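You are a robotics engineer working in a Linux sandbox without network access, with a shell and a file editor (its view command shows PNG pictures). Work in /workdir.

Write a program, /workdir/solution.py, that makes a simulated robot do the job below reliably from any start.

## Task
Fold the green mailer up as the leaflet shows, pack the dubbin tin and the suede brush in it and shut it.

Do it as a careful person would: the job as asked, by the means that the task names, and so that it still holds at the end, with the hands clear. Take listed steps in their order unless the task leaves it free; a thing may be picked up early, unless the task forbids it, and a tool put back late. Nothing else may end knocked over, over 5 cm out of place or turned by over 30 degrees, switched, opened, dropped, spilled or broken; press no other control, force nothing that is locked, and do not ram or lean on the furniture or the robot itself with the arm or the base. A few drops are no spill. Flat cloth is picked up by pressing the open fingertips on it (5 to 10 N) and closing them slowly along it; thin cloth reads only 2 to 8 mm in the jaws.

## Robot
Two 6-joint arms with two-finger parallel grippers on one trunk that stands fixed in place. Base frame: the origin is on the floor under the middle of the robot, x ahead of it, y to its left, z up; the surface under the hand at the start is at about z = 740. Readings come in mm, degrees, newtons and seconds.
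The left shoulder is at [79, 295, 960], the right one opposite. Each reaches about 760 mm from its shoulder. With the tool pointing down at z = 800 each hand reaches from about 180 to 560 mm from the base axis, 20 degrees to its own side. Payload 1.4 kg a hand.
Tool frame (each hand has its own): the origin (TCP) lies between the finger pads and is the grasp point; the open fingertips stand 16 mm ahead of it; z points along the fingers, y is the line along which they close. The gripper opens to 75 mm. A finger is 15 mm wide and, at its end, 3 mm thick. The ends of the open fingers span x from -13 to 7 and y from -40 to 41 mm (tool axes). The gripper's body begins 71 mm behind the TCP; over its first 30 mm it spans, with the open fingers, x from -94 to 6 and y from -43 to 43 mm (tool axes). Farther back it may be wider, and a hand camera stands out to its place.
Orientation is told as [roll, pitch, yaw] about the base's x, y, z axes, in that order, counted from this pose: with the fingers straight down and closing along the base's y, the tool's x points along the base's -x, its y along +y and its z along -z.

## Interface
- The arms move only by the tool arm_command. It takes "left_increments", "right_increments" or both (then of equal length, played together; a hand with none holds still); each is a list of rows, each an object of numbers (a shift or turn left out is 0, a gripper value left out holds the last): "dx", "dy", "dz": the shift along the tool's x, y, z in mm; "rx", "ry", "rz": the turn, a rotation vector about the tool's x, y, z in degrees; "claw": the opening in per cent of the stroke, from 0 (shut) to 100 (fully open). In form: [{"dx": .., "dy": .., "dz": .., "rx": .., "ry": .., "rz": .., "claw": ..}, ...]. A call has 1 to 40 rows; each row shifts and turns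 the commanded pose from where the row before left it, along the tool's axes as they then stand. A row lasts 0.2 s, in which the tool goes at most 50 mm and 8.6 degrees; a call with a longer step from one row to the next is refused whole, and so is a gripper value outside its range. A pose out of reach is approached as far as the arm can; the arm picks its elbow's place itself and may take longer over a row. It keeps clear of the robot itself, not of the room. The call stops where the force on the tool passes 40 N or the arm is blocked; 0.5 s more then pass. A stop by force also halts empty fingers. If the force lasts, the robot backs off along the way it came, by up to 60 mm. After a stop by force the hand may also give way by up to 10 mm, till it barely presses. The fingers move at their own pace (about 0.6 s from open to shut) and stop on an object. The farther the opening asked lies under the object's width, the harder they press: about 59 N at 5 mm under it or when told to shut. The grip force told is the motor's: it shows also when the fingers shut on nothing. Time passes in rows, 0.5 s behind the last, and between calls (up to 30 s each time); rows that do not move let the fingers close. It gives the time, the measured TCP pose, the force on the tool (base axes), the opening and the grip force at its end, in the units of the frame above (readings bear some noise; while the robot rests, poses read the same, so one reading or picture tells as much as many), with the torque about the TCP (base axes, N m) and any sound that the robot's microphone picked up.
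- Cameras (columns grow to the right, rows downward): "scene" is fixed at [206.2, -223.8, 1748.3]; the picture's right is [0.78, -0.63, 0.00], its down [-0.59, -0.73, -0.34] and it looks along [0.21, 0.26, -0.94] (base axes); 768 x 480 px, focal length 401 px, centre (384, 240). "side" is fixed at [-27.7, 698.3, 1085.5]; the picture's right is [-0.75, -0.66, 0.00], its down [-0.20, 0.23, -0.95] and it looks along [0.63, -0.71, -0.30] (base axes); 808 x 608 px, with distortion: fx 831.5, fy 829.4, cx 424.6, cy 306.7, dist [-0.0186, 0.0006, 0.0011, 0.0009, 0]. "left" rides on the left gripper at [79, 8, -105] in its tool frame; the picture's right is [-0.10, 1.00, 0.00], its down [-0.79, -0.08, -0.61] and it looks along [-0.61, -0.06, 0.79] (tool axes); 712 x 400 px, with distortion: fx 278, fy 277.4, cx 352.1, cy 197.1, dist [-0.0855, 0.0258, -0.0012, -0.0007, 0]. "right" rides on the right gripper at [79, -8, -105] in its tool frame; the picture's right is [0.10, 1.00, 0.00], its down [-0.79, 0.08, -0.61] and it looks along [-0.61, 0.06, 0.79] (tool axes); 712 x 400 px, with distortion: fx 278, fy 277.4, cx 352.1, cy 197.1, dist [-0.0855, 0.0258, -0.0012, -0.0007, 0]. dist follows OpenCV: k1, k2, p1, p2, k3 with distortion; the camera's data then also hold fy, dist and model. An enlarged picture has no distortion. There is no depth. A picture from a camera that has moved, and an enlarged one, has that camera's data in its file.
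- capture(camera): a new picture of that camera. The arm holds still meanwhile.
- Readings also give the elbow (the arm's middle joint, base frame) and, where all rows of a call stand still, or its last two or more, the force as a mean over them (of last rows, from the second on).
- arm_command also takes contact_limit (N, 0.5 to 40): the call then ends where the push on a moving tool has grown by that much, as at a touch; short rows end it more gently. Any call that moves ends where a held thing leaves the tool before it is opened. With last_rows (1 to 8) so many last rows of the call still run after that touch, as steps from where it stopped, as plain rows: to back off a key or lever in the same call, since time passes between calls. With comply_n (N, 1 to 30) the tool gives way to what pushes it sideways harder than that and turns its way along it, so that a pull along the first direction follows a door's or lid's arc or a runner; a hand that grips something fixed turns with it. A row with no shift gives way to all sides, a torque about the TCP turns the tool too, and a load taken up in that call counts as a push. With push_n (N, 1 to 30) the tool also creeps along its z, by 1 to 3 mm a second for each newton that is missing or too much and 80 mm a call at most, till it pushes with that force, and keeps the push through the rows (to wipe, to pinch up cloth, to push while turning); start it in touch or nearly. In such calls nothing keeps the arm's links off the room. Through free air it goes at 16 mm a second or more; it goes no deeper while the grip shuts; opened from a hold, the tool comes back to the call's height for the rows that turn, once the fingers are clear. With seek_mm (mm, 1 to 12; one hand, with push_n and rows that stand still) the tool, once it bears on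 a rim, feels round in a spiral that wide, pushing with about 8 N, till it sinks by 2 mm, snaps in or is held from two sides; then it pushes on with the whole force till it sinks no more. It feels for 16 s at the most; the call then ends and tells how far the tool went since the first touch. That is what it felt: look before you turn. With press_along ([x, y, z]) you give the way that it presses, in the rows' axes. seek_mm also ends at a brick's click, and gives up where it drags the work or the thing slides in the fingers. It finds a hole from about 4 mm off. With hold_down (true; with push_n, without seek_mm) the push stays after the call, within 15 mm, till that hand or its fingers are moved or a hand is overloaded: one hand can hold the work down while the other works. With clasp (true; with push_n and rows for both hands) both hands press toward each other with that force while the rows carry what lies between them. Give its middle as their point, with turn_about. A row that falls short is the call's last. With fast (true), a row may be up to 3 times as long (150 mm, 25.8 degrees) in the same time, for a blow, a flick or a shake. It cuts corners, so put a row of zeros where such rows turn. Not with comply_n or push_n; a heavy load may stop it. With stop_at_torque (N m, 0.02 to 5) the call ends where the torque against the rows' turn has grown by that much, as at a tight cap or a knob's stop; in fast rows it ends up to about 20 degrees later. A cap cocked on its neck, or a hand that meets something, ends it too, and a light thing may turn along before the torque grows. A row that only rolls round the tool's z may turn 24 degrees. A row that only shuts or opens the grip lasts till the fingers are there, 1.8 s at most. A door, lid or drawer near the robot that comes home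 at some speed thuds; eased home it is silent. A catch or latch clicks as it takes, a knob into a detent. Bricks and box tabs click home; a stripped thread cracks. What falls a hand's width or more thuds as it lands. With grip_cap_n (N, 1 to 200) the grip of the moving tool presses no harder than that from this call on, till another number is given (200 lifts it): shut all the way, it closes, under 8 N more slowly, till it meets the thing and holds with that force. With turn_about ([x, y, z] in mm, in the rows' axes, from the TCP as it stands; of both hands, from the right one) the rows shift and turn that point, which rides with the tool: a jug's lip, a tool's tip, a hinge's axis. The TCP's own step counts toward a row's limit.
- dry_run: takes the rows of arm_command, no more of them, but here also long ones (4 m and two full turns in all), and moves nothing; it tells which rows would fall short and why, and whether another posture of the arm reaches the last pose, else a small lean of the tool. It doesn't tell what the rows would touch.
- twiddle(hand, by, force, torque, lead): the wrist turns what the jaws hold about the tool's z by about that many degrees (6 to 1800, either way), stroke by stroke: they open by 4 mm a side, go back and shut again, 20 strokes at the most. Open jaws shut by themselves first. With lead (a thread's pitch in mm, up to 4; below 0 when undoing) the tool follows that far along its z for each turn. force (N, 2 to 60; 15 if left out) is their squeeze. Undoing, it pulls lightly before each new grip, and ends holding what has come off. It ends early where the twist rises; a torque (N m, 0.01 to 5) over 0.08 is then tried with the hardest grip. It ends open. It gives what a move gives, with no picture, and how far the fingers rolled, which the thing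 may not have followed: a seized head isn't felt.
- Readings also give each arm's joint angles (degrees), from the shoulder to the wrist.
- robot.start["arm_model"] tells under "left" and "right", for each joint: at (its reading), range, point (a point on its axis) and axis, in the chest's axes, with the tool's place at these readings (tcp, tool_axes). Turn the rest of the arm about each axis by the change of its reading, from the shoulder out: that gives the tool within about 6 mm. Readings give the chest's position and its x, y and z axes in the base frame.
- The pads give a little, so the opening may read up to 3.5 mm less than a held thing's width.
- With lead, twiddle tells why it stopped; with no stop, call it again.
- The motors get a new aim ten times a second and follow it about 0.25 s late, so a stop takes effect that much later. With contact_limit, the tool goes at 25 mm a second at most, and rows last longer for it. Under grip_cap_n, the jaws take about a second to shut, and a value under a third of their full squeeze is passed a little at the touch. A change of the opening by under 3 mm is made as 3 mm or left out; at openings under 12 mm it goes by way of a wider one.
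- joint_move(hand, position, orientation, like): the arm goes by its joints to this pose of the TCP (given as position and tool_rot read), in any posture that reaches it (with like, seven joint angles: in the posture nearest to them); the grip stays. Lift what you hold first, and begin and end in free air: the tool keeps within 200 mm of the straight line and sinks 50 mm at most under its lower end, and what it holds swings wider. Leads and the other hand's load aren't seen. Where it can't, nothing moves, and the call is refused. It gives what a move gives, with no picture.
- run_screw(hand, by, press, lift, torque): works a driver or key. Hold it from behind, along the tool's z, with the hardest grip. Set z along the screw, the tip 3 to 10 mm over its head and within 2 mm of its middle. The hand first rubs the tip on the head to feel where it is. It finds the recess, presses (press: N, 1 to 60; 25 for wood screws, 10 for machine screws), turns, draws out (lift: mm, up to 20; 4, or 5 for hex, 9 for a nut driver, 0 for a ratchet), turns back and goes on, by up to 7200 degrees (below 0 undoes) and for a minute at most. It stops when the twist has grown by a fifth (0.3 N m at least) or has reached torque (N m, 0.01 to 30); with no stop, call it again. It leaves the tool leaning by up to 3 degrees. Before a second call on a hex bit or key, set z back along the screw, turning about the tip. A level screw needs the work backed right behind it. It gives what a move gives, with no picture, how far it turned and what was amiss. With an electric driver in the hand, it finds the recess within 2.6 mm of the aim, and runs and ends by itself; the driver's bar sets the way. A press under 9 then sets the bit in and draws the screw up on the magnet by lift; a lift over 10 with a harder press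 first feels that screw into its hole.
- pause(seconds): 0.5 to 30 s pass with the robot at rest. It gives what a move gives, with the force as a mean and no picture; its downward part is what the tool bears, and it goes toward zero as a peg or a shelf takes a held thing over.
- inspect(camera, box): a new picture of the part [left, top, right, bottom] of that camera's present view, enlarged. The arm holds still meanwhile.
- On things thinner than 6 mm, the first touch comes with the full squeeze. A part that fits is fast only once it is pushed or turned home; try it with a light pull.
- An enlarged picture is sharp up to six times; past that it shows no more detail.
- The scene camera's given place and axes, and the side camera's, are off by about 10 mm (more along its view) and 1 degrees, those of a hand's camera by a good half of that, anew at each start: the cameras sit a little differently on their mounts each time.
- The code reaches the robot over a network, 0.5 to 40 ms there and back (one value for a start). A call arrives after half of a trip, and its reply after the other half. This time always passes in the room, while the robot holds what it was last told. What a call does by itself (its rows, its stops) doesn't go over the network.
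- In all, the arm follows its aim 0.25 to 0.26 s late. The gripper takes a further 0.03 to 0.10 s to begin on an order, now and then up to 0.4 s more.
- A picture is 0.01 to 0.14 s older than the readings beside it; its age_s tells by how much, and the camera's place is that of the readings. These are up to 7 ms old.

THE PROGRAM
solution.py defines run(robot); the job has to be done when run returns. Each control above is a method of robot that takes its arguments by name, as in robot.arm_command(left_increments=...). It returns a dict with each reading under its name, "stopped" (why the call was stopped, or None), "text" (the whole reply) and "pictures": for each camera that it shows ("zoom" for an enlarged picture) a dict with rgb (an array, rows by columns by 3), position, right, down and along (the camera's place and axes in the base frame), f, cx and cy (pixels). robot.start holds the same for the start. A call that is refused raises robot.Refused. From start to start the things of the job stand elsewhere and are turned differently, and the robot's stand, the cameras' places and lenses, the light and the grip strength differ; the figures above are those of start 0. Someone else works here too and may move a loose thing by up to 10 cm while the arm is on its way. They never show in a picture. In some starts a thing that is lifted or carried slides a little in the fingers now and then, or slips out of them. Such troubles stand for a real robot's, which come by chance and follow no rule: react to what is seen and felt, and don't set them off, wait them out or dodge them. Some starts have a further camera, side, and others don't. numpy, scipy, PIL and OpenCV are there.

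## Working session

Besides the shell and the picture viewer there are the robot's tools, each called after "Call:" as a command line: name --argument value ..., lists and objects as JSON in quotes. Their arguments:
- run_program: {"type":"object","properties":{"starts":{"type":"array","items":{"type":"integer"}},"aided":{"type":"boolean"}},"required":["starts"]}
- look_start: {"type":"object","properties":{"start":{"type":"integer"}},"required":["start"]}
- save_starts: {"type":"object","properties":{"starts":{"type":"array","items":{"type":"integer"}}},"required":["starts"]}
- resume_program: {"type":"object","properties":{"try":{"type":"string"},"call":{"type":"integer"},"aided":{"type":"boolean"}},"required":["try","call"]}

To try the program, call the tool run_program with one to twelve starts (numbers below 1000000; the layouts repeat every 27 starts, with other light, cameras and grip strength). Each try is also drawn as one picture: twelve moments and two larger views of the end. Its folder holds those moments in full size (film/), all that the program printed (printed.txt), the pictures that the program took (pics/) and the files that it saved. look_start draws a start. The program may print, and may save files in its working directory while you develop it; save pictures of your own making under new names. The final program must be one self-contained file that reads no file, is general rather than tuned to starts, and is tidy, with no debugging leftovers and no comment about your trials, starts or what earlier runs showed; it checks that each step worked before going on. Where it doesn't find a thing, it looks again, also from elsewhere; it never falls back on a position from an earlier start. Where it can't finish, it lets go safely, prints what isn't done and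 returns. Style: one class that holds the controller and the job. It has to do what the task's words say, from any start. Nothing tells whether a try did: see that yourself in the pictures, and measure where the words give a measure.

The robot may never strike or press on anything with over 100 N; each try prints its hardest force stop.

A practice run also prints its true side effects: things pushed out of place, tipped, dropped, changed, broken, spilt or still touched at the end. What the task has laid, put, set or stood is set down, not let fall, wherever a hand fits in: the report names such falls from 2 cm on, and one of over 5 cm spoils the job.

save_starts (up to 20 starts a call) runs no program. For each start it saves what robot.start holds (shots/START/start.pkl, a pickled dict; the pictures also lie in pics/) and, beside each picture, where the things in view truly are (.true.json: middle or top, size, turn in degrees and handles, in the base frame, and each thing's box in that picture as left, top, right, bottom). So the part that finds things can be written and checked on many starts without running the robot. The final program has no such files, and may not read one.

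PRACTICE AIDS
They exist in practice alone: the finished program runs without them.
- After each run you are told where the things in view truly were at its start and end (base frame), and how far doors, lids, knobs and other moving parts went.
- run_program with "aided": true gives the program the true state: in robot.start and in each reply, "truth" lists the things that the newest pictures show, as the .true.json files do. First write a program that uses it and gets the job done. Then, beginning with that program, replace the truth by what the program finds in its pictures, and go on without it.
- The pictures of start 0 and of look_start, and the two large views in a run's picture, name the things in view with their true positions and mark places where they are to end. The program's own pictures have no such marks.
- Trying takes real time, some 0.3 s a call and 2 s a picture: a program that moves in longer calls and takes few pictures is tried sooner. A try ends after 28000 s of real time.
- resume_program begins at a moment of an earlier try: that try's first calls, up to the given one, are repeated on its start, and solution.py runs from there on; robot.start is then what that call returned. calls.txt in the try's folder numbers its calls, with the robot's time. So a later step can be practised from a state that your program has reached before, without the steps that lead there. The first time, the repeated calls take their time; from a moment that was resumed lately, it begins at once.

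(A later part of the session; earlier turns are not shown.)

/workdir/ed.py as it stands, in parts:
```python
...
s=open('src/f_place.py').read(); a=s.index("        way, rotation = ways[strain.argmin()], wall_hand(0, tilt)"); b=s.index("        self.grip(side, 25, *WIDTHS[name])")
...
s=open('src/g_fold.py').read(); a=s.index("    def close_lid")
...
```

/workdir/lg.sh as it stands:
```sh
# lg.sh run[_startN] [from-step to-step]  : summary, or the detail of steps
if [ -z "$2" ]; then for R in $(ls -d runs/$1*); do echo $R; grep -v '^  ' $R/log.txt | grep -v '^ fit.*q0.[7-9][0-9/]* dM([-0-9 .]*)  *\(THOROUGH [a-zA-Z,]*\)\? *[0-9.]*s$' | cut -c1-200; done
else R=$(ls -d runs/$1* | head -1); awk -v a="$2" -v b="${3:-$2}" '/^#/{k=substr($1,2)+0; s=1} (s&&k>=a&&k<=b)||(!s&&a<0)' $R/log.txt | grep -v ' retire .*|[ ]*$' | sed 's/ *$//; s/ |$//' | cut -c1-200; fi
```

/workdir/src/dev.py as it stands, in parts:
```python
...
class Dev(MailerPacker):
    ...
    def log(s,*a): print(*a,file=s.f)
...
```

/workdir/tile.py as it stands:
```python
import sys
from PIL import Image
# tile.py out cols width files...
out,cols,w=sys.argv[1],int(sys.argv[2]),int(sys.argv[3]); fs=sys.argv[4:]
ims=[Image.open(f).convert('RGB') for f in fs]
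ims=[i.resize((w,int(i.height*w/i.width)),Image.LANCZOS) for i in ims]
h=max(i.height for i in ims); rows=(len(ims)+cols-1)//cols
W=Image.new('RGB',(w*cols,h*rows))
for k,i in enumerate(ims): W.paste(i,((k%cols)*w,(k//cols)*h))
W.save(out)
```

```bash
cd /workdir && sh lg.sh 091_start10 24 26 | grep -v 'retire\|hold_base\|clear_hands' | cut -c1-170 | grep -v 'grip_lid\|drop_lid' | head -75; python3 tile.py v/a.jpg 2 712 runs/091_start1/o66.jpg runs/091_start0/o78.jpg runs/091_start20/o85.jpg runs/091_start8/o69.jpg
```

```text
#24 t1220.8 [F=89 B=89 lfe=90 lbe=90 lo=90 lt=80 li=99 rfe=90 rbe=90 ro=90 rt=79 ri=100 M=443,-22,-90] tin(-24 16 13 ) brush(33 4 15 -1) -> fold the right wing
  [1225] r fly (195 -31 133) e(-5 1 -3) F(0 0 0) o46
  [1226] r fly (195 -31 132) e(-5 1 -2) F(0 0 1) o46
  [1227] r fly (190 -29 129) e(0 -1 1) F(0 0 2) o46
  fit72 right q0.49/100 dM(-1 -4 0.2) [-0.3 -0.1  0.6  0.7 -1.7  0.7]   0.4s
  fit73 right q0.64/100 dM(-1 -4 0.2) [-0.3 -0.1  0.6  0.7 -1.7  0.7]  THOROUGH lid 0.8s
  fit74 right q0.72/112 dM(-1 -0 0.1) [-2.1 -1.1  1.5  0.6  0.3 -1.6]   0.4s
  fit75 left q0.90/73 dM(1 0 0.3) [ 0.1 -0.4  1.1 -0.8 -0.4 -0.2]   0.1s
  [1246] l bear_down (-11 41 133) e(-3 -5 -5) F(1 1 7) o2 H1
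  [1249] r fly (136 62 106) e(4 1 6) F(1 3 -1) o46 H8
  [1250] r fly (137 62 107) e(3 1 5) F(1 3 -1) o46 H7
  [1252] r fly (139 63 112) e(1 0 0) F(1 3 0) o46 H6
  [1253] r steer (103 59 115) e(3 2 -3) F(1 4 0) o46 H6
  [1254] r steer (103 60 115) e(4 2 -5) F(0 -2 -1) o46 H7
  [1254] r steer (103 61 114) e(4 1 -6) F(0 -2 1) o46 H7
  [1256] r steer (104 42 111) e(3 -6 -5) F(1 5 -1) o46 H8 | rw=6 M=444,-22,-91 in= tin(-24 16 13 ) brush(33 4 15 -1)
  [1256] r steer (105 38 112) e(1 -10 -5) F(0 6 -2) o46 H8 | B=91 rw=8 M=443,-22,-91
  [1258] r steer (102 31 111) e(-6 -19 -4) F(5 7 0) o43 H8 | B=92 lid=6 rw=13 M=440,-21,-92 in= tin(-25 16 13 ) brush(33 3 15 -1)
  [1259] r steer (99 24 112) e(-9 -24 -4) F(6 8 -2) o44 H10 | tk=-2 M=435,-19,-93
  [1260] r steer (84 18 114) e(-14 -31 -5) F(7 11 -2) o44 H14 | lid=5 rw=4 M=427,-15,-94
  [1260] r steer (80 15 115) e(-14 -33 -5) F(6 11 -1) o44 H14 | lid=4 M=425,-14,-95
  wait 2
  [1264] r  (125 31 116) e(0 -7 -4) F(-1 -2 0) o43 H8 | B=91 lid=5 rw=2 M=428,-18,-92 in= tin(-26 16 13 ) brush(33 3 15 -1)
  [1265] r  (126 49 117) e(-1 -3 -5) F(-1 -3 0) o43 H8 | rw=-3 M=430,-19,-91 in= tin(-25 16 13 ) brush(33 3 15 -1)
  [1266] r steer (116 44 111) e(0 0 -3) F(1 1 0) o43 H9 | lid=6 rw=-2
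  [1267] r steer (115 47 113) e(0 -1 -5) F(-1 -3 1) o43 H9
  [1268] r steer (64 43 112) e(2 3 -5) F(1 2 -2) o43 H9 | B=90 rw=-1
  [1269] r steer (65 48 115) e(3 1 -8) F(0 -3 0) o43 H8 | M=431,-20,-90 in= tin(-26 16 13 ) brush(32 2 15 -1)
  [1270] r  (57 44 114) e(2 4 -7) F(2 -3 1) o27 H7 | lid=7 M=435,-20,-89 in= tin(-26 15 13 ) brush(33 1 15 -1)
  [1273] r grip (56 47 115) e(4 1 -7) F(1 -1 0) o8 H7 | M=443,-20,-87 in= tin(-25 13 13 ) brush(32 0 15 -1)
  wait 6 | in= tin(-26 14 13 ) brush(32 -1 15 -1)
  [1281] r jaws (56 47 114) e(3 2 -7) F(0 -2 0) o40 H5 | lid=8 M=444,-19,-88 in= tin(-26 14 13 ) brush(33 -0 15 -1)
  [1283] r  (197 2 130) e(3 -2 0) F(1 1 -1) o40 H7 | F=90
 fit76 scene q0.87/190 dM(-1 -4 0.5)    1.6s
#25 t1294.8 [F=90 B=90 lid=3 tk=-2 lfe=90 lbe=90 lo=90 lt=80 li=99 rfe=90 rbe=90 ro=90 rt=79 ri=100 M=444,-19,-88] tin(-26 14 13 ) brush(33 -0 15 -1) -> fold the right wi
  [1300] r fly (192 -30 130) e(-2 0 0) F(0 0 1) o44
  fit77 right q0.47/108 dM(-1 -4 0.5) [-2.1 -1.1  1.5  0.5  0.3 -1.6]   0.4s
  fit78 right q0.45/108 dM(-1 -4 0.5) [-2.1 -1.1  1.5  0.5  0.3 -1.6]  THOROUGH rw,lid,tk 3.2s
  fit79 right q0.44/108 dM(-1 -4 0.5) [-2.1 -1.1  1.5  0.5  0.3 -1.6]   0.4s
!! fold the right wing: the mailer is not as it was
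 fit80 scene q0.87/189 dM(-1 -4 0.4)    0.2s
#26 t1309.1 [F=90 B=90 lid=3 tk=-2 lfe=90 lbe=90 lo=90 lt=80 li=99 rfe=90 rbe=90 ro=90 rt=79 ri=100 M=444,-19,-88] tin(-26 14 13 ) brush(33 -0 15 -1) -> fold the right wi
  [1313] r fly (190 -31 131) e(0 1 -1) F(-1 0 1) o44
  fit81 right q0.48/104 dM(-1 -4 0.4) [-2.1 -1.1  1.5  0.5  0.2 -1.6]   0.3s
  fit82 right q0.48/104 dM(-1 -4 0.4) [-2.1 -1.1  1.5  0.5  0.2 -1.6]  THOROUGH rw,lid,tk 2.3s
  fit83 right q0.49/139 dM(-1 -3 0.1) [-3.8 -0.5  0.3  2.2  3.1 -3.5]   0.3s
  fit84 left q0.91/74 dM(-1 -2 0.0) [ 0.  -0.2  0.7 -0.5 -0.3 -0.3]   0.1s
  [1334] l bear_down (-8 44 137) e(-6 -8 -5) F(-3 -2 4) o2 H0 | M=448,-21,-88
  [1336] r fly (139 64 108) e(1 1 4) F(1 3 -1) o44 H4 | rw=0 M=448,-20,-88 in= tin(-26 12 13 ) brush(33 -2 15 -2)
  [1338] r fly (139 64 108) e(1 1 4) F(2 3 -2) o44 H4
  [1339] r fly (140 65 111) e(0 0 1) F(-1 1 -2) o44 H4
  [1340] r steer (106 60 114) e(-2 2 -1) F(1 3 -1) o44 H5
  [1341] r steer (104 63 115) e(-1 0 -3) F(0 0 0) o44 H5
  [1342] r steer (104 65 115) e(-1 -2 -5) F(0 1 0) o44 H5
  [1343] r steer (105 46 110) e(-4 -11 -3) F(1 6 -2) o44 H8 | B=91 lid=8 tk=-1 rw=7 M=444,-21,-90 in= tin(-26 12 13 ) brush(32 -2 15 -2)
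  [1344] r steer (106 39 111) e(-5 -14 -3) F(0 7 -2) o44 H8 | lid=7 rw=8 M=441,-22,-91
  [1345] r steer (103 29 110) e(-13 -24 -2) F(4 9 -2) o44 H11 | B=92 lid=6 M=435,-21,-92 in= tin(-25 13 13 ) brush(32 -2 15 -3)
  [1346] r steer (102 21 111) e(-15 -28 0) F(3 11 -4) o45 H12 | lid=5 tk=-2 M=429,-20,-93 in= tin(-26 14 13 ) brush(32 -1 15 -3)
  [1347] r steer (90 16 113) e(-20 -32 0) F(7 11 -2) o45 H13 | lid=4 rw=4 M=423,-17,-94 in= tin(-26 14 13 ) brush(32 -1 15 -2)
  [1348] r steer (88 14 113) e(-20 -33 1) F(6 13 -3) o45 H15 | tk=-3 rw=3 M=421,-16,-94 in= tin(-26 14 13 ) brush(32 -1 15 -3)
  wait 2
  [1352] r  (127 33 116) e(-2 -7 -4) F(-1 0 1) o44 H9 | B=90 lid=5 tk=-1 rw=5 M=428,-22,-89 in= tin(-27 14 13 ) brush(31 -1 15 -3)
  [1352] r  (127 52 113) e(-2 -4 -1) F(-2 -3 0) o44 H7 | lid=6 rw=1 M=429,-23,-88
  [1353] r steer (117 43 112) e(-3 1 -1) F(1 3 -1) o44 H8 | M=430,-23,-88
  [1354] r steer (116 49 115) e(-3 -1 -4) F(1 -2 0) o44 H8 | tk=0
  [1356] r steer (68 45 112) e(-4 3 -3) F(4 3 1) o44 H7 | rw=0 M=431,-22,-88
  [1356] r steer (66 50 113) e(-5 3 -4) F(5 -3 1) o44 H7 | rw=-2 M=432,-22,-88
  [1358] r  (61 52 113) e(-8 0 -4) F(8 -2 7) o29 H5 | lid=7 tk=-1 rw=7 M=439,-17,-87 in= tin(-26 12 13 ) brush(32 -3 15 -3)
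  [1361] r grip (58 54 114) e(-5 -1 -5) F(4 -5 1) o9 H7 | lid=8 tk=-2 rw=9 M=447,-15,-85 in= tin(-26 10 13 ) brush(32 -5 15 -3)
  wait 6
  [1368] r jaws (58 53 114) e(-4 0 -5) F(2 -2 2) o40 H7 | tk=-1 rw=-5 M=448,-15,-86 in= tin(-26 11 13 ) brush(32 -4 15 -2)
  [1371] r  (201 3 130) e(-1 -3 0) F(0 0 -1) o40 H6 | lid=9 rw=-1 M=449,-16,-87 in= tin(-26 10 13 ) brush(32 -4 15 -2)
 fit85 scene q0.83/183 dM(-1 -3 0.2)  OFF rw:99/-1  1.6s
 fit86 scene q0.83/180 dM(-1 -3 0.2)  OFF rw:97/-1 THOROUGH rw,lid 1.1s
```

View /workdir/v/a.jpg

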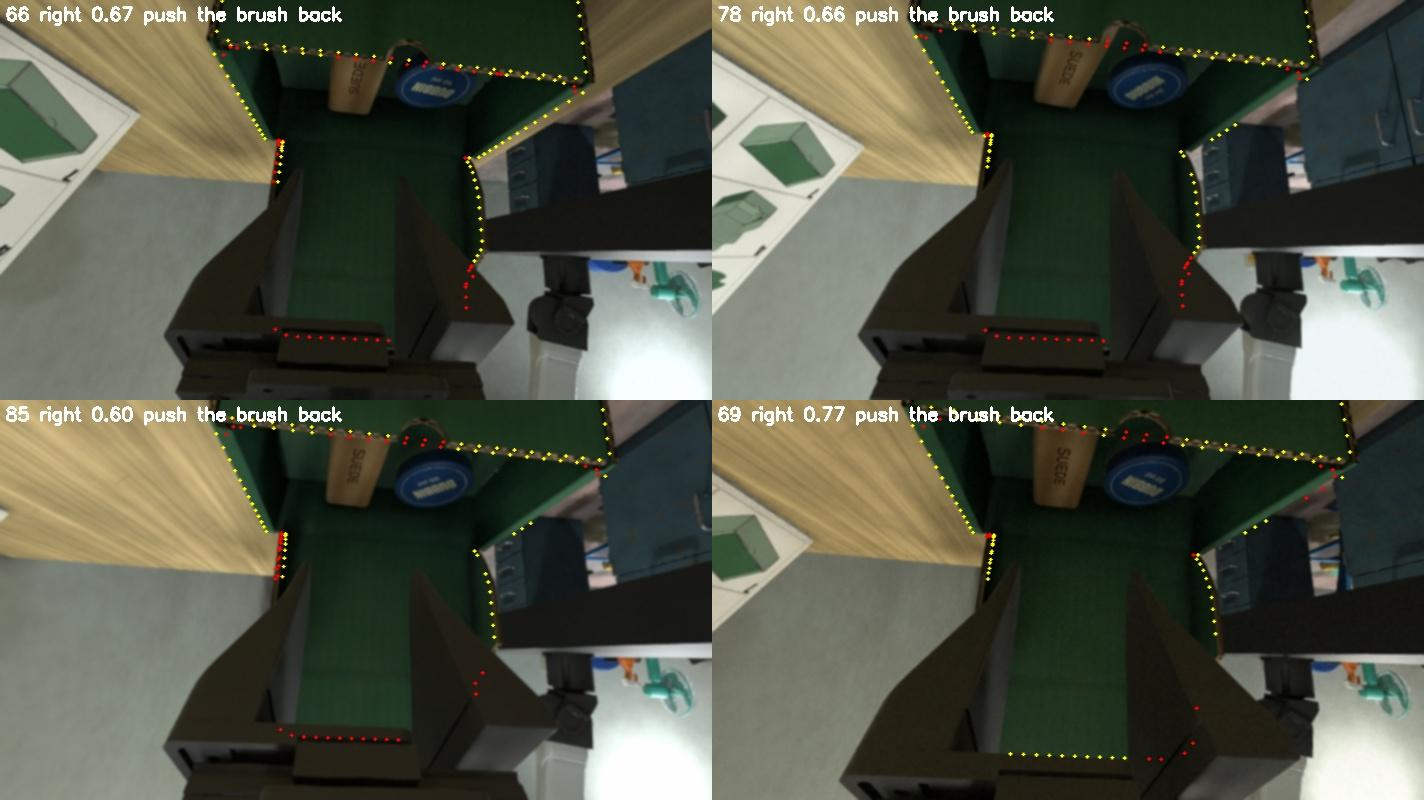

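```bash
cd /workdir && sh lg.sh 091_start8 23 23 | grep -v 'retire\|hold_base\|clear_hands' | cut -c1-130 | sed 's/in=.*//' | head -42;  sh lg.sh 091_start10 24 24 | grep 'grip_lid' | cut -c1-130 | sed 's/in=.*//'; python3 tile.py v/a.jpg 2 712 runs/091_start10/o72.jpg runs/091_start10/o74.jpg runs/091_start10/o83.jpg runs/091_start10/o86.jpg
```

```text
#23 t1113.3 [F=89 B=91 lid=3 lfe=90 lbe=90 lo=90 lt=80 li=99 rfe=90 rbe=90 ro=90 rt=80 ri=99 rw=102 M=455,-47,-89] tin(-23 15 13 )
  [1118] l fly (193 -32 131) e(-3 2 -1) F(0 0 1) o44
  fit64 left q0.78/147 dM(-4 -10 -0.5) [-1.4 -0.1  0.4 -1.   1.8  0.3]   0.3s
  [1124] r grip_lid.fly (41 30 221) e(-1 2 -2) F(0 0 1) o60 H1
  fit65 right q0.92/74 dM(-2 -10 -0.7) [-1.9  1.3 -1.5  4.5 -0.5  1.1]   0.1s
  [1128] r grip_lid (10 43 140) e(0 2 -2) F(0 0 0) o60 H1
  [1129] r grip_lid.steer (10 48 137) e(0 -4 -2) F(1 -3 -1) o60 H1
  [1129] r grip_lid.steer (12 39 133) e(-2 0 2) F(-1 2 0) o60 H1
  [1130] r grip_lid.steer (10 43 138) e(-1 -2 0) F(0 -3 -1) o60 H1
  [1132] r grip_lid.grip (10 40 137) e(-2 1 1) F(1 -2 0) o2 H1 | lid=8 M=457,-47,-88,t1 
  [1134] r bear_down (-11 38 135) e(-3 -6 -4) F(-1 -1 2) o2 H2 | F=90 M=456,-47,-88 
  [1136] l fly (140 59 114) e(0 2 -2) F(1 0 2) o44 H4
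  [1138] l steer (104 57 112) e(0 3 -2) F(0 0 1) o44 H4
  [1139] l steer (105 39 108) e(-2 -3 3) F(0 4 -2) o44 H5 | lw=9 
  [1140] l steer (105 37 110) e(-4 -6 3) F(0 4 -2) o44 H6 | lw=10 M=455,-47,-88 
  [1140] l steer (99 25 109) e(-8 -9 5) F(4 5 -1) o44 H6 | lw=38 M=455,-48,-88 
  [1141] l steer (95 20 110) e(-8 -8 6) F(2 5 -2) o44 H5 | lw=53 M=455,-48,-87 
  [1142] l steer (75 4 110) e(-5 2 8) F(2 2 -1) o44 H5 | lw=104
  [1143] l steer (75 14 116) e(-4 0 3) F(2 -4 0) o44 H5 | lw=110
  wait 2 | M=455,-48,-88 
  [1146] l  (125 27 113) e(0 -4 -1) F(0 -3 0) o44 H4 | lw=60
  [1147] l  (126 47 113) e(-1 -3 -1) F(0 -1 0) o44 H4
  [1148] l steer (115 41 111) e(0 1 0) F(2 1 0) o44 H4
  [1149] l steer (115 46 113) e(1 -1 -1) F(1 -2 1) o44 H5
  [1150] l steer (68 37 110) e(-1 7 1) F(3 -3 1) o44 H4 | lw=126
  [1151] l steer (65 44 111) e(0 6 1) F(1 -4 -1) o44 H3 | lw=136 M=456,-49,-89 
  [1152] l  (59 42 111) e(-2 7 2) F(2 -3 0) o26 H3 | lw=150 M=458,-50,-89 
  [1156] l grip (57 44 111) e(0 5 1) F(2 -2 0) o9 H3 | lw=172 M=459,-50,-89 
  wait 6
  [1164] l jaws (57 45 111) e(-1 5 2) F(0 0 0) o40 H3 | lw=144
  [1166] l  (200 5 127) e(0 -5 3) F(0 3 -1) o40 H4 | lid=9 lw=103
  [1167] r drop_lid.jaws (-15 34 132) e(0 -1 -2) F(-2 -3 0) o44 H3 | lid=3
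  [1168] r drop_lid (-47 27 200) e(0 -5 2) F(1 0 -1) o44 H2
 fit66 scene q0.90/222 dM(-3 -8 -1.7)    1.2s
  [1234] l grip_lid.fly (38 47 223) e(2 -2 -3) F(3 -3 -3) o60 H1
  [1235] l grip_lid.fly (38 47 223) e(2 -3 -3) F(2 -3 -1) o60 H0
  [1236] l grip_lid.fly (40 44 219) e(0 0 1) F(0 0 2) o60 H2
  [1240] l grip_lid (13 46 137) e(-3 6 1) F(0 -1 0) o60 H1
  [1241] l grip_lid.steer (11 45 136) e(-4 2 2) F(4 -5 -1) o60 H1
  [1242] l grip_lid.steer (10 43 135) e(-4 2 4) F(-1 1 1) o60 H1
  [1245] l grip_lid.grip (9 41 135) e(-3 4 4) F(0 0 0) o2 H0 | B=90 lid=8 M=445,-22,-90 
```

View /workdir/v/a.jpg

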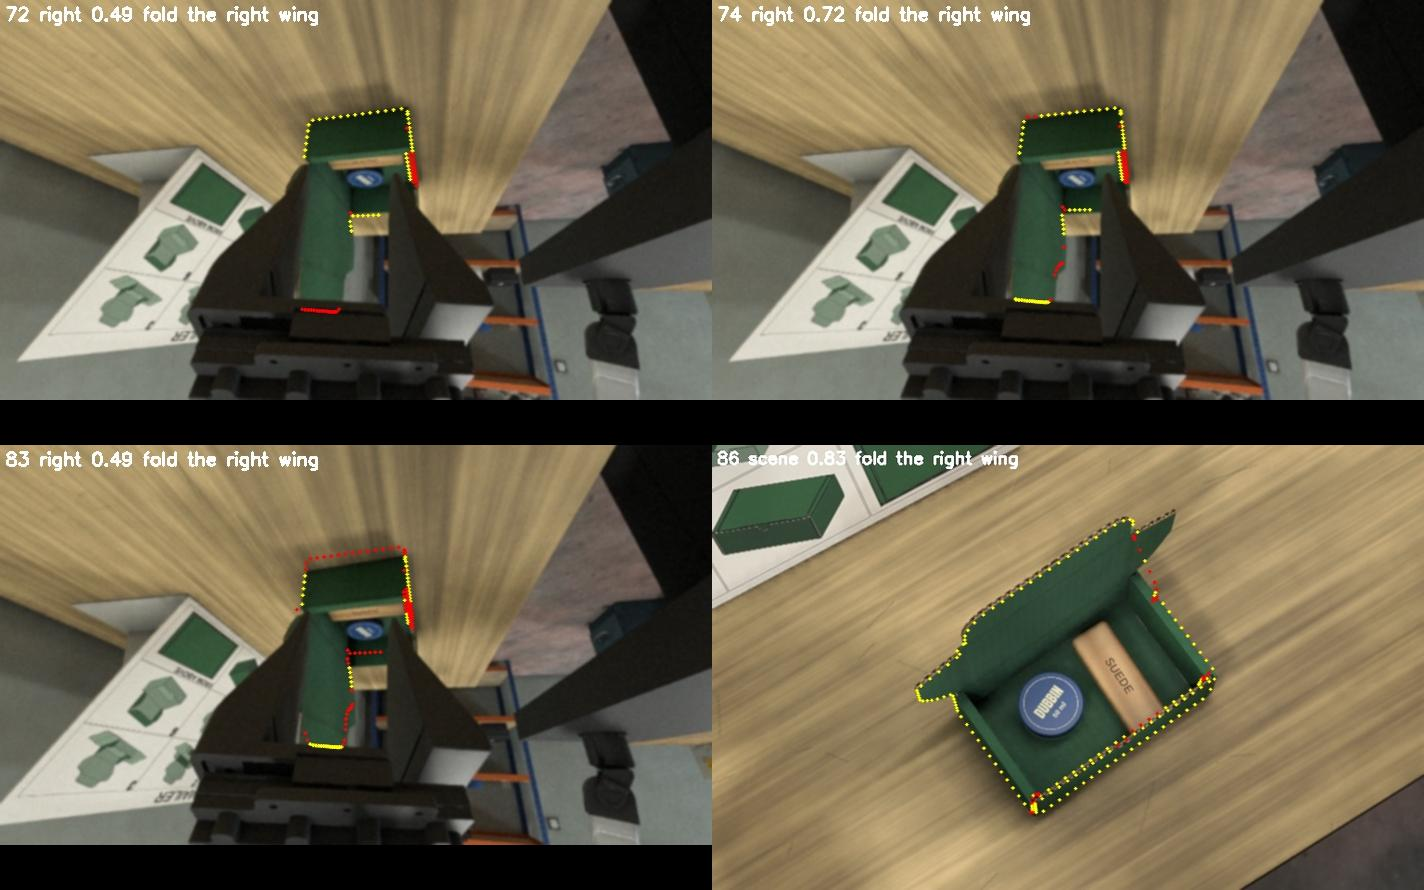

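```bash
cd /workdir && cat src/c_model.py; sed -n '1,/def colour_of/p' src/d_vision.py; cat refit.py
```

```text
    # ------------------------------------------------------------ the mailer's shape

    def build_model(self):
        """Bounding planes of every panel, and sample points along the edges of both its faces."""
        planes, samples = [], []
        outlines = [outline.astype(np.float32) for *_, outline in PANELS.values()]
        for index, outline in enumerate(outlines):
            planes += [(index, 0, 0, 1, CARD, True), (index, 0, 0, -1, 0, True)]
            for a, b in zip(outline, np.roll(outline, -1, 0)):
                along = unit(b - a)
                out = np.array([along[1], -along[0]])
                beyond = tuple(map(float, (a + b) / 2 + out))
                crease = any(cv2.pointPolygonTest(other, beyond, False) > 0 for other in outlines)
                grown = out * CARD / 2 * crease
                planes.append((index, *out, 0, out @ (a + grown), crease))
                count = max(1, round(np.linalg.norm(b - a) / 8))
                for share in (np.arange(count) + 0.5) / count:
                    samples += [(index, *(a + (b - a) * share + grown), z, *along, 0) for z in (0, CARD)]
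        self.planes, self.samples = np.array(planes), np.array(samples)

    @staticmethod
    def panel_frames(state):
        """Turn and shift of every panel from the flat blank, given the creases' angles."""
        frames = {"base": (np.eye(3), np.zeros(3))}
        bends = turn([np.append(PANELS[name][2], 0) * state[slot] for name, slot in CREASES.items()])
        for name, bend in zip(CREASES, bends):
            rotation, shift = frames[PANELS[name][0]]
            pivot = np.append(PANELS[name][1], CARD / 2)
            frames[name] = (rotation @ bend, rotation @ (pivot - bend @ pivot) + shift)
        return frames

    def place_samples(self, state):
        """Points and directions of the edge samples, and the panels' planes, in the mailer's frame."""
        rotations, shifts = map(np.array, zip(*self.panel_frames(state).values()))
        own, of_plane = self.samples[:, 0].astype(int), self.planes[:, 0].astype(int)
        points = np.einsum("nij,nj->ni", rotations[own], self.samples[:, 1:4]) + shifts[own]
        tangents = np.einsum("nij,nj->ni", rotations[own], self.samples[:, 4:])
        normals = np.einsum("nij,nj->ni", rotations[of_plane], self.planes[:, 1:4])
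        return points, tangents, normals, self.planes[:, 4] + (normals * shifts[of_plane]).sum(1)

    def cast(self, eye, rays, normals, offsets):
        """For each ray: the panel that it meets first (or -1), and whether the spot is green."""
        slope = normals.astype(np.float32) @ rays.T.astype(np.float32) + np.float32(1e-9)
        depth = (offsets - normals @ eye).astype(np.float32)[:, None] / slope
        firsts = np.searchsorted(self.planes[:, 0], np.arange(len(PANELS)))
        entering = np.where(slope < 0, depth, np.float32(0))
        enter = np.maximum.reduceat(entering, firsts)
        leave = np.minimum.reduceat(np.where(slope > 0, depth, np.float32(np.inf)), firsts)
        enter[enter >= leave] = np.inf
        panel, nearest = enter.argmin(0), enter.min(0)
        green = (entering[self.planes[:, 5] > 0] == nearest).any(0)
        return np.where(np.isfinite(nearest), panel, -1), green

    def green_edges(self, view, state, panels=None):
        """Samples where the picture should pass from green to something else: index, pixel, way out."""
        eye, axes = self.camera_at_mailer(view, state)
        points, tangents, normals, offsets = self.place_samples(state)
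        pixels = self.project(view, eye, axes, points)
        along = self.project(view, eye, axes, points + tangents) - pixels
        across = along[:, ::-1] * (1, -1) / (np.linalg.norm(along, axis=1)[:, None] + 1e-9)
        usable = (self.pick(view["clear"], pixels) > 0.5) & ((points - eye) @ axes[:, 2] > 30)
        if panels is not None:
            usable &= np.isin(self.samples[:, 0], [list(PANELS).index(name) for name in panels])
        index = np.flatnonzero(usable)
        probes = np.vstack([pixels[index] + across[index] * step for step in (-0.8, 0.8)])
        panel, green = self.cast(eye, self.rays(view, axes, probes), normals, offsets)
        panel, green = panel.reshape(2, -1), green.reshape(2, -1)
        keep = (green[0] != green[1]) & (panel == self.samples[index, 0]).any(0)
        index, open_side = index[keep], (panel[:, keep] < 0).any(0)
        ways = across[index] * np.where(green[0, keep], 1, -1)[:, None]
        beyond = self.cast(eye, self.rays(view, axes, pixels[index] + 4 * ways), normals, offsets)[1]
        wide = ~(open_side & beyond)
        return index[wide], pixels[index[wide]], ways[wide]

    # ------------------------------------------------------------ pictures

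    def prepare(self, picture, side=0):
        """A picture without distortion, with its colour maps and the camera's place on its carrier."""
        f, cx, cy = picture["f"], picture["cx"], picture["cy"]
        rgb = np.ascontiguousarray(picture["rgb"])
        if picture.get("dist") is not None:
            lens = np.array([[f, 0, cx], [0, picture["fy"], cy], [0, 0, 1]])
            rgb = cv2.undistort(rgb, lens, np.array(picture["dist"]), None,
                                np.array([[f, 0, cx], [0, f, cy], [0, 0, 1]]))
        colour = cv2.GaussianBlur(rgb.astype(np.float32), (0, 0), 0.8)
        red, green, blue = colour.transpose(2, 0, 1)
        total, chroma = red + green + blue + 30, colour.max(2) - colour.min(2)
        grey = chroma < 0.2 * colour.max(2) + 3
        arm = cv2.morphologyEx(grey.astype(np.uint8), cv2.MORPH_OPEN, np.ones((7, 7), np.uint8))
        view = {"side": side, "f": f, "centre": np.array([cx, cy]), "colour": colour, "chroma": chroma,
                "green": np.clip(((green - np.maximum(red, blue)) / total - 0.045) / 0.05, -1, 1),
                "clear": 1 - cv2.dilate(arm, np.ones((5, 5), np.uint8)).astype(np.float32),
                "yellow": (green - blue) / total, "hue": (red - green) / (abs(red - blue) + 10)}
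        eye = np.array(picture["position"], float)
        axes = Rotation.from_matrix(np.stack([picture[key] for key in ("right", "down", "along")], 1)).as_matrix()
        if not side:
            return {**view, "carrier": (eye, np.eye(3)), "eye": np.zeros(3), "axes": axes}
        position, rotation = self.reading(side)
        view.update(carrier=(position + rotation @ TIP, rotation), axes=rotation.T @ axes,
                    eye=rotation.T @ (eye - position) - TIP + self.mount[side])
        for sign in (1, -1):
            inner = self.opening(side) / 2 - 2
            finger = [(x, sign * (inner + y), z) for z, xs, thick in FINGER for x in xs for y in (0, thick + 4)]
            hull = cv2.convexHull(self.project(view, view["eye"], view["axes"], np.array(finger)).astype(np.int32))
            cv2.fillConvexPoly(view["clear"], hull, 0)
        return view

    def capture(self, side=0):
        camera = HANDS.get(side, "scene")
        if side:
            self.wait(0.5)
        return self.prepare(self.robot.capture(camera=camera)["pictures"][camera], side)

    def enlarge(self, points, margin):
        """An enlarged scene picture round these points of the room."""
        eye, axes = self.camera(self.scene, self.state)
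        pixels = self.project(self.scene, eye, axes, points)
        margin *= self.scene["f"] / (eye[2] - BENCH)
        size = np.array(self.scene["green"].shape[::-1])
        low, high = np.clip(pixels.min(0) - margin, 0, size - 40), np.clip(pixels.max(0) + margin, 40, size)
        reply = self.robot.inspect(camera="scene", box=[int(value) for value in (*low, *high)])
        return self.prepare(reply["pictures"]["zoom"])

    def camera(self, view, state):
        """Where the camera of this view is in the room."""
        side, (position, rotation), error = view["side"], view["carrier"], state[CAMERAS[view["side"]]]
        if side:
            position, rotation = self.turn_joints(side, position, rotation, state[JOINTS[side]])
        true = rotation @ turn(error[:3])
        return position + rotation @ error[3:] + true @ view["eye"], true @ view["axes"]

    def camera_at_mailer(self, view, state):
        eye, axes = self.camera(view, state)
        back = spin(-state[2])
        return back @ (eye - (*state[:2], BENCH)), back @ axes

    @staticmethod
    def project(view, eye, axes, points):
        local = (points - eye) @ axes
        return view["centre"] + view["f"] * local[..., :2] / np.maximum(local[..., 2:], 1)

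    @staticmethod
    def rays(view, axes, pixels):
        flat = (pixels - view["centre"]) / view["f"]
        return flat @ axes[:, :2].T + axes[:, 2]

    @staticmethod
    def pick(image, pixels):
        """The image's values at these pixels, 0 outside it."""
        if not pixels.size:
            return np.zeros(pixels.shape[:-1])
        grid = np.clip(pixels, -9, 9999).astype(np.float32).reshape(len(pixels), -1, 2)
        return cv2.remap(image, grid, None, cv2.INTER_LINEAR).reshape(pixels.shape[:-1])

    def top_view(self, view, image, low, high, cell, height=0):
        """The image laid onto a level plane, as a grid indexed by x and y from the corner low."""
        xs, ys = np.meshgrid(*(np.arange(a, b, cell) for a, b in zip(low, high)), indexing="ij")
        points = np.stack([xs, ys, np.full(xs.shape, BENCH + height)], -1)
        return self.pick(image, self.project(view, *self.camera(view, self.state), points))

    def shadow(self, view, solids, centre, cell, height=0):
        """The convex solids as the camera sees them on a level plane, in a square grid round centre."""
        eye = self.camera(view, self.state)[0]
        outlines = [(eye + (solid - eye) * (BENCH + height - eye[2]) / (solid[:, 2:] - eye[2]))[:, :2] - centre
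                    for solid in solids]
        half = int((max(abs(outline).max() for outline in outlines) + 14) / cell)
        mask = np.zeros((2 * half + 1, 2 * half + 1), np.uint8)
        for outline in outlines:
            corners = np.round((outline[:, ::-1] / cell + half) * 16).astype(np.int32)
            cv2.fillConvexPoly(mask, cv2.convexHull(corners), 1, shift=4)
        return mask

    @staticmethod
    def best_match(grid, mask, rim):
        """Contrast and cell of the place where the grid is highest on the mask and lowest round it."""
        ring = cv2.dilate(mask, cv2.getStructuringElement(cv2.MORPH_ELLIPSE, (2 * rim + 1,) * 2)) - mask
        kernel = (mask / mask.sum() - ring / ring.sum()).astype(np.float32)
        contrast = cv2.filter2D(grid, -1, kernel, borderType=cv2.BORDER_CONSTANT)
        return contrast.max(), np.array(np.unravel_index(contrast.argmax(), contrast.shape))

    def calibrate_mount(self, side, view):
        """Shift the hand's camera on its mount so that the open fingertips lie where it sees them."""
        rays = []
        for tip in FINGERTIPS:
            column, row = self.project(view, view["eye"], view["axes"], tip).astype(int) - (30, 32)
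            window = view["chroma"][row:row + 70, column:column + 60]
            dull = (window < 0.55 * np.percentile(window[:8], 20)).astype(np.uint8)
            labels = cv2.connectedComponents(cv2.morphologyEx(dull, cv2.MORPH_OPEN, np.ones((2, 2), np.uint8)))[1]
            rows, columns = np.nonzero(labels == np.bincount(labels[-1], labels[-1] > 0).argmax())
            peak = np.array([column + columns[rows <= rows.min() + 2].mean(), row + rows.min()])
            rays.append(self.rays(view, view["axes"], peak))
        depths = np.linalg.lstsq(np.stack([rays[0], -rays[1]], 1), FINGERTIPS[0] - FINGERTIPS[1], rcond=None)[0]
        shift = FINGERTIPS.mean(0) - view["eye"] - depths @ rays / 2
        if np.linalg.norm(shift) > 18:
            return False
        self.mount[side] = self.mount[side] + shift
        view["eye"] = view["eye"] + shift
        return True

    # ------------------------------------------------------------ finding the mailer

    def edge_profiles(self, view, pixels, ways, steps):
        """From -1 to 1: how clearly green ends at these steps along each pixel's way out."""
        spots = pixels[:, None] + ways[:, None] * steps[:, None]
        inside, outside = (self.pick(view["green"], spots + ways[:, None] * step) for step in (-1.5, 1.5))
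        return (inside - outside) / 2 * self.pick(view["clear"], spots)

    def agreement(self, view, state, slack=1.5, panels=None):
        """How many of the expected edges the picture shows, and how many are expected."""
        _, pixels, ways = self.green_edges(view, state, panels)
        strengths = self.edge_profiles(view, pixels, ways, np.arange(-slack, slack + 0.1))
        return np.clip(strengths.max(1, initial=0) / 0.6, 0, 1).sum(), len(pixels)

    def merit(self, view, state, slack):
        """How well the picture bears a state out, by the edges and by the green within the silhouette."""
        shown, expected = self.agreement(view, state, slack)
        pixels = self.project(view, *self.camera_at_mailer(view, state), self.place_samples(state)[0])
        silhouette = np.zeros(view["green"].shape, np.uint8)
        for index in range(len(PANELS)):
            outline = np.round(pixels[self.samples[:, 0] == index]).astype(np.int32)
            cv2.fillConvexPoly(silhouette, cv2.convexHull(outline), 1)
        return shown - 0.45 * expected + np.vdot(view["green"] * view["clear"], silhouette) / 70

    def align(self, view, state, reaches, panels=None):
        """Draw the model's edges onto the picture's: the new state, and what is then known of it."""
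        creases = [] if panels else list(CREASES.values())
        slots = np.r_[POSE, JOINTS.get(view["side"], []), CAMERAS[view["side"]], creases].astype(int)
        prior = information = np.linalg.inv(self.spread)
        for reach in reaches:
            index, pixels, ways = self.green_edges(view, state, panels)
            if len(index) < 12:
                break
            steps = np.arange(-reach, reach + 0.1, 0.5)
            profiles = self.edge_profiles(view, pixels, ways, steps)
            best = (profiles * (1 - 0.4 * abs(steps) / reach)).argmax(1)
            peaks = np.maximum(profiles, 0) ** 2 * (abs(steps - steps[best, None]) <= 2)
            gaps, found = peaks @ steps / (peaks.sum(1) + 1e-9), peaks.max(1) > 0.16
            points = self.place_samples(state)[0][index]
            slopes = np.zeros((len(index), len(state)))
            for slot in slots:
                nudged = state + 0.01 * np.eye(len(state))[slot]
                moved = self.place_samples(nudged)[0][index] if slot in CREASES.values() else points
                shifted = self.project(view, *self.camera_at_mailer(view, nudged), moved)
                slopes[:, slot] = ((shifted - pixels) * ways).sum(1) / 0.01
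            change = np.zeros(len(state))
            for width in (reach / 2, reach / 4, reach / 6, reach / 8):
                weights = found / (1 + ((gaps - slopes @ change) / max(1, width)) ** 2) / max(1.5, reach / 3) ** 2
                information = prior + slopes.T @ (slopes * weights[:, None])
                change = np.linalg.solve(information, slopes.T @ (weights * gaps) - prior @ (state - self.state))
            state = state + change
        return state, information

    def search_mailer(self, view, reach, swing):
        """The state with the mailer put where its silhouette best matches the green in the view."""
        low, high = self.state[:2] - reach - 260, self.state[:2] + reach + 260
        grid = self.top_view(view, view["green"] * view["clear"], low, high, CELL)
        points = self.place_samples(self.state)[0]
        matches = []
        for yaw in self.state[2] + np.arange(-swing, swing + 1, 4):
            placed = points @ spin(yaw).T + (*self.state[:2], BENCH)
            solids = [placed[self.samples[:, 0] == index] for index in range(len(PANELS))]
            contrast, cell = self.best_match(grid, self.shadow(view, solids, self.state[:2], CELL), 3)
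            matches.append((contrast, *(low + cell * CELL), yaw))
        return np.r_[max(matches)[1:], self.state[3:]]

    def scan_creases(self, view, state, names, slack):
        """The state with these creases at the angles that the picture bears out best."""
        slots, trials = [CREASES[name] for name in names], []
        spans = [(*SPANS[name.split()[-1]], len(names) * (3 if name in LONG_ARMED else 5)) for name in names]
        for angles in (state[slots], *product(*(np.arange(*span) for span in spans))):
            trial = state.copy()
            trial[slots] = angles
            trials.append((self.merit(view, trial, slack) - abs(trial - self.state)[slots].sum() / 25, trial))
        return max(trials, key=lambda trial: trial[0])[1]

    def misfits(self, view):
        """The creases of the panels whose edges the picture does not show where they are expected."""
        index, pixels, ways = self.green_edges(view, self.state)
        missing = self.edge_profiles(view, pixels, ways, np.arange(-2.5, 2.6)).max(1, initial=0) < 0.3
        names = set()
        for number, (name, (parent, *_)) in enumerate(PANELS.items()):
            own = missing[self.samples[index, 0] == number]
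            if own.sum() >= max(6, len(own) / 2):
                names |= {name, parent, name.replace("inner", "outer")}
        return names & (set(CREASES) - self.locked)

    def fit_mailer(self, view, unsure=(), search=None, thorough=False, enough=GOOD_FIT):
        """Update the state from a picture, trying the unsure creases over their spans.

        Gives the share of the expected edges that were found, or None where too few are in view.
        """
        loose = set()
        for name, (parent, *_) in PANELS.items():
            if name in unsure or parent in loose:
                loose.add(name)
        firm = [name for name in PANELS if name not in loose]
        deviations = self.random.multivariate_normal(np.zeros(len(self.state)), self.spread, 6)
        deviations[:, list(CREASES.values())] = 0
        starts = [self.search_mailer(view, *search)] if search else []
        best = None
        for start in (*starts, self.state, *(self.state + deviations)):
            state = self.align(view, start, (24, 16, 10, 6, 3), firm)[0]
            shown, expected = self.agreement(view, state, 2.5, firm)
            if best is None or shown - 0.45 * expected > best[0]:
                best = shown - 0.45 * expected, state
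            if shown > 0.85 * expected > 25:
                break
        state = best[1]
        singles = [(name,) for name in CREASES if name in unsure and not name.endswith("top")]
        pairs = [pair for pair in CHAINS if thorough and set(pair) <= set(unsure)]
        for slack, groups in ((4.5, pairs), (3.5, singles), (2.5, singles)):
            for names in groups:
                state = self.scan_creases(view, state, names, slack)
        state, information = self.align(view, state, (8, 5, 3, 3))
        shown, expected = self.agreement(view, state)
        if expected < 25:
            return None
        if shown > enough * expected:
            self.state, self.spread = state, np.linalg.inv(information)
        return shown / expected

    def doubt(self, slots, amount):
        """Widen the uncertainty of these entries of the state."""
        slots = np.arange(len(self.state))[slots]
        self.spread[slots, slots] += np.square(amount)

    def doubt_hand(self, side, tip, rotation, angle, distance):
        """Widen the uncertainty of an arm's joints, by what turns and shifts its fingertips this much in this pose."""
        axes, pivots = self.joints(side, tip, rotation)
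        effects = np.hstack([axes / angle, np.radians(np.cross(axes, tip - pivots)) / distance])
        self.spread[JOINTS[side], JOINTS[side]] += np.linalg.inv(effects @ effects.T)

    # ------------------------------------------------------------ finding the things and the free bench

    def colour_of(self, view, name):
"""load(run,n) -> (packer, view, pkl)"""
import pickle,glob,sys,numpy as np,cv2
src=''.join(open(f).read() for f in sorted(glob.glob('/workdir/src/?_*.py'))); S=type(sys)('S'); exec(compile(src,'S','exec'),S.__dict__)
np.set_printoptions(precision=1,suppress=True,linewidth=200)
class Rb: start=pickle.load(open('/workdir/shots/0/start.pkl','rb'))
def load(run,n):
    D=pickle.load(open(glob.glob(f'/workdir/runs/{run}*/f{n}.pkl')[0],'rb')); m=S.MailerPacker(Rb); m.reply=D['reply']; m.mount=D['mount']; m.state,m.spread=[a.copy() for a in D['before']]
    raw=dict(D['raw']); raw['rgb']=cv2.imdecode(raw['png'],1); return m,m.prepare(raw,D['side']),D
```

```bash
cd /workdir && cat > gl.py <<'E'
import sys,glob,re
from collections import Counter
tot=Counter()
for run in sys.argv[1:]:
  for d in sorted(glob.glob(f'runs/{run}_start*')):
    L=open(d+'/log.txt').read().split('\n'); goal=None; seq=[]
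    for l in L+['']:
        m=re.match(r'  fit(\d+) (\w+) q([\d.]+)/(\d+) dM\([^)]*\) \[(.*)\](.*) [\d.]+s',l)
        if m: seq.append(m.groups()); continue
        if seq and goal:
            tot[len(seq)]+=1
            if len(seq)>1: print(d[5:],goal[:24],seq[0][0],seq[0][1][0],' '.join(f'{s[2]}/{s[3]}' for s in seq),seq[0][5].strip()[:40],'->',seq[-1][5].strip()[:30])
        seq=[]
        if l.startswith('#'): goal=l.split('-> ')[-1].replace('the ','')
print(tot)
E
python3 gl.py 089 091
```

```text
089_start0 roll left wall in 59 l 0.51/86 0.91/104 OFF lo:60/49 lsum:80/63 -> THOROUGH lbe,F,lt,B,lfe,lo,li
089_start22 fold right wing 79 r 0.57/116 0.55/116 0.50/116 OFF rfe:80/90 rbe:80/90 rsum:192/179 -> OFF rfe:80/90 rbe:80/90 rsum:1
089_start24 raise front wall 27 r 0.52/140 0.50/140 0.52/129 OFF B:29/33 lid:29/24 -> OFF lid:28/24
089_start25 pack tin 70 l 0.55/117 0.63/117 0.68/110 OFF rfe:109/90 rbe:75/90 lfe:79/90 lbe:- -> OFF rfe:110/90 rbe:75/90 lfe:7
089_start25 bend tuck flap 89 l 0.59/53 0.83/37 OFF F:87/90 B:96/91 lid:-3/3 rfe:117/90  -> OFF F:87/90 lid:-1/3 rfe:117/9
089_start9 roll left wall in 54 l 0.54/104 0.85/125 OFF lo:57/49 lsum:86/60 -> OFF B:91/88 THOROUGH lbe,F,li,
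091_start0 roll left wall in 63 l 0.56/94 0.91/117 OFF lo:62/50 lsum:77/62 -> THOROUGH B,lbe,lt,F,lo,lfe,li
091_start10 roll right wall in 52 r 0.47/130 0.84/132 OFF ro:63/51 -> THOROUGH ro,F,ri,rt,B,rfe,rbe
091_start10 fold right wing 72 r 0.49/100 0.64/100 0.72/112  -> 
091_start10 fold right wing 77 r 0.47/108 0.45/108 0.44/108  -> 
091_start10 fold right wing 81 r 0.48/104 0.48/104 0.49/139  -> 
091_start10 fold left wing 87 l 0.55/90 0.60/90 0.57/97 OFF rw:97/-1 -> OFF rw:97/-1
091_start10 push brush back 96 r 0.45/129 0.49/129 0.62/125 OFF lid:-3/3 rw:98/-1 -> OFF lid:-3/3 rw:98/-1
091_start10 bend tuck flap 107 l 0.57/33 0.60/33 0.59/39 OFF lid:-2/3 rw:98/-1 -> OFF lid:-2/3 rw:98/-1
091_start10 bend tuck flap 110 r 0.44/42 0.22/42 0.44/42 OFF lid:-2/3 rw:98/-1 -> OFF lid:-2/3 rw:98/-1
091_start10 bend tuck flap 116 r 0.47/42 0.67/42 0.48/45 OFF lid:-2/3 rw:98/-1 -> OFF lid:-2/3 rw:99/-1
091_start10 bend tuck flap 121 l 0.57/36 0.59/36 0.59/41 OFF lid:-5/0 tk:1/53 rw:91/-1 -> OFF lid:-5/0 tk:1/53 rw:91/-1
091_start10 bend tuck flap 124 r 0.34/48 0.77/48 0.48/48 OFF lid:-5/0 tk:1/53 rw:91/-1 -> OFF lid:-5/0 tk:2/53 rw:91/-1
091_start10 bend tuck flap 129 l 0.60/34 0.62/34 0.61/41 OFF lid:-4/3 tk:0/53 rw:79/-1 -> OFF lid:-4/3 tk:0/53 rw:79/-1
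091_start10 bend tuck flap 132 r 0.36/43 0.88/52 OFF lid:-4/3 tk:0/53 rw:79/-1 -> OFF rw:79/-1 THOROUGH lid,tk
091_start10 close lid 136 l 0.59/35 0.55/35 0.59/52  -> 
091_start12 roll left wall in 59 l 0.56/101 0.89/123 OFF lo:65/51 -> THOROUGH B,lbe,li,lt,lo,lfe,F
091_start12 fold right wing 68 r 0.55/83 0.54/83 0.61/97  -> 
091_start12 push brush back 78 r 0.54/144 0.72/144 0.56/144  -> 
091_start15 push brush back 76 r 0.51/129 0.61/129 0.60/134  -> 
091_start15 bend tuck flap 81 r 0.47/58 0.76/58 0.77/60 OFF rw:105/83 -> OFF rw:105/83
091_start16 break walls' creases 20 r 0.58/112 0.77/112 0.57/111 OFF lid:25/22 tk:-16/1 -> OFF lid:25/22 tk:-16/1
091_start21 roll right wall in 53 r 0.56/96 0.61/96 0.54/93 OFF rbe:82/89 rsum:125/179 -> OFF rbe:82/89 rsum:127/179
091_start21 fold right wing 71 r 0.53/75 0.55/75 0.52/68  -> 
091_start21 push brush back 81 r 0.59/124 0.68/124 0.59/128  -> 
091_start21 bend tuck flap 90 r 0.55/56 0.74/56 0.60/73 OFF tk:7/54 -> OFF tk:7/54
091_start23 fold right ears in 33 l 0.35/110 0.64/110 0.35/110 OFF B:81/88 tk:44/-2 rfe:12/-13 rbe:-2/- -> OFF B:81/88 tk:44/-2 rfe:12/-1
091_start23 fold right ears in 38 l 0.39/102 0.62/102 0.39/102 OFF B:81/88 tk:42/-2 rfe:14/-13 rbe:-4/- -> OFF B:81/88 tk:42/-2 rfe:14/-1
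091_start23 fold right ears in 42 l 0.39/103 0.51/103 0.39/103 OFF B:81/88 tk:41/-2 rfe:15/-13 rbe:-4/- -> OFF B:81/88 tk:41/-2 rfe:15/-1
Counter({1: 1016, 3: 27, 2: 7})
```

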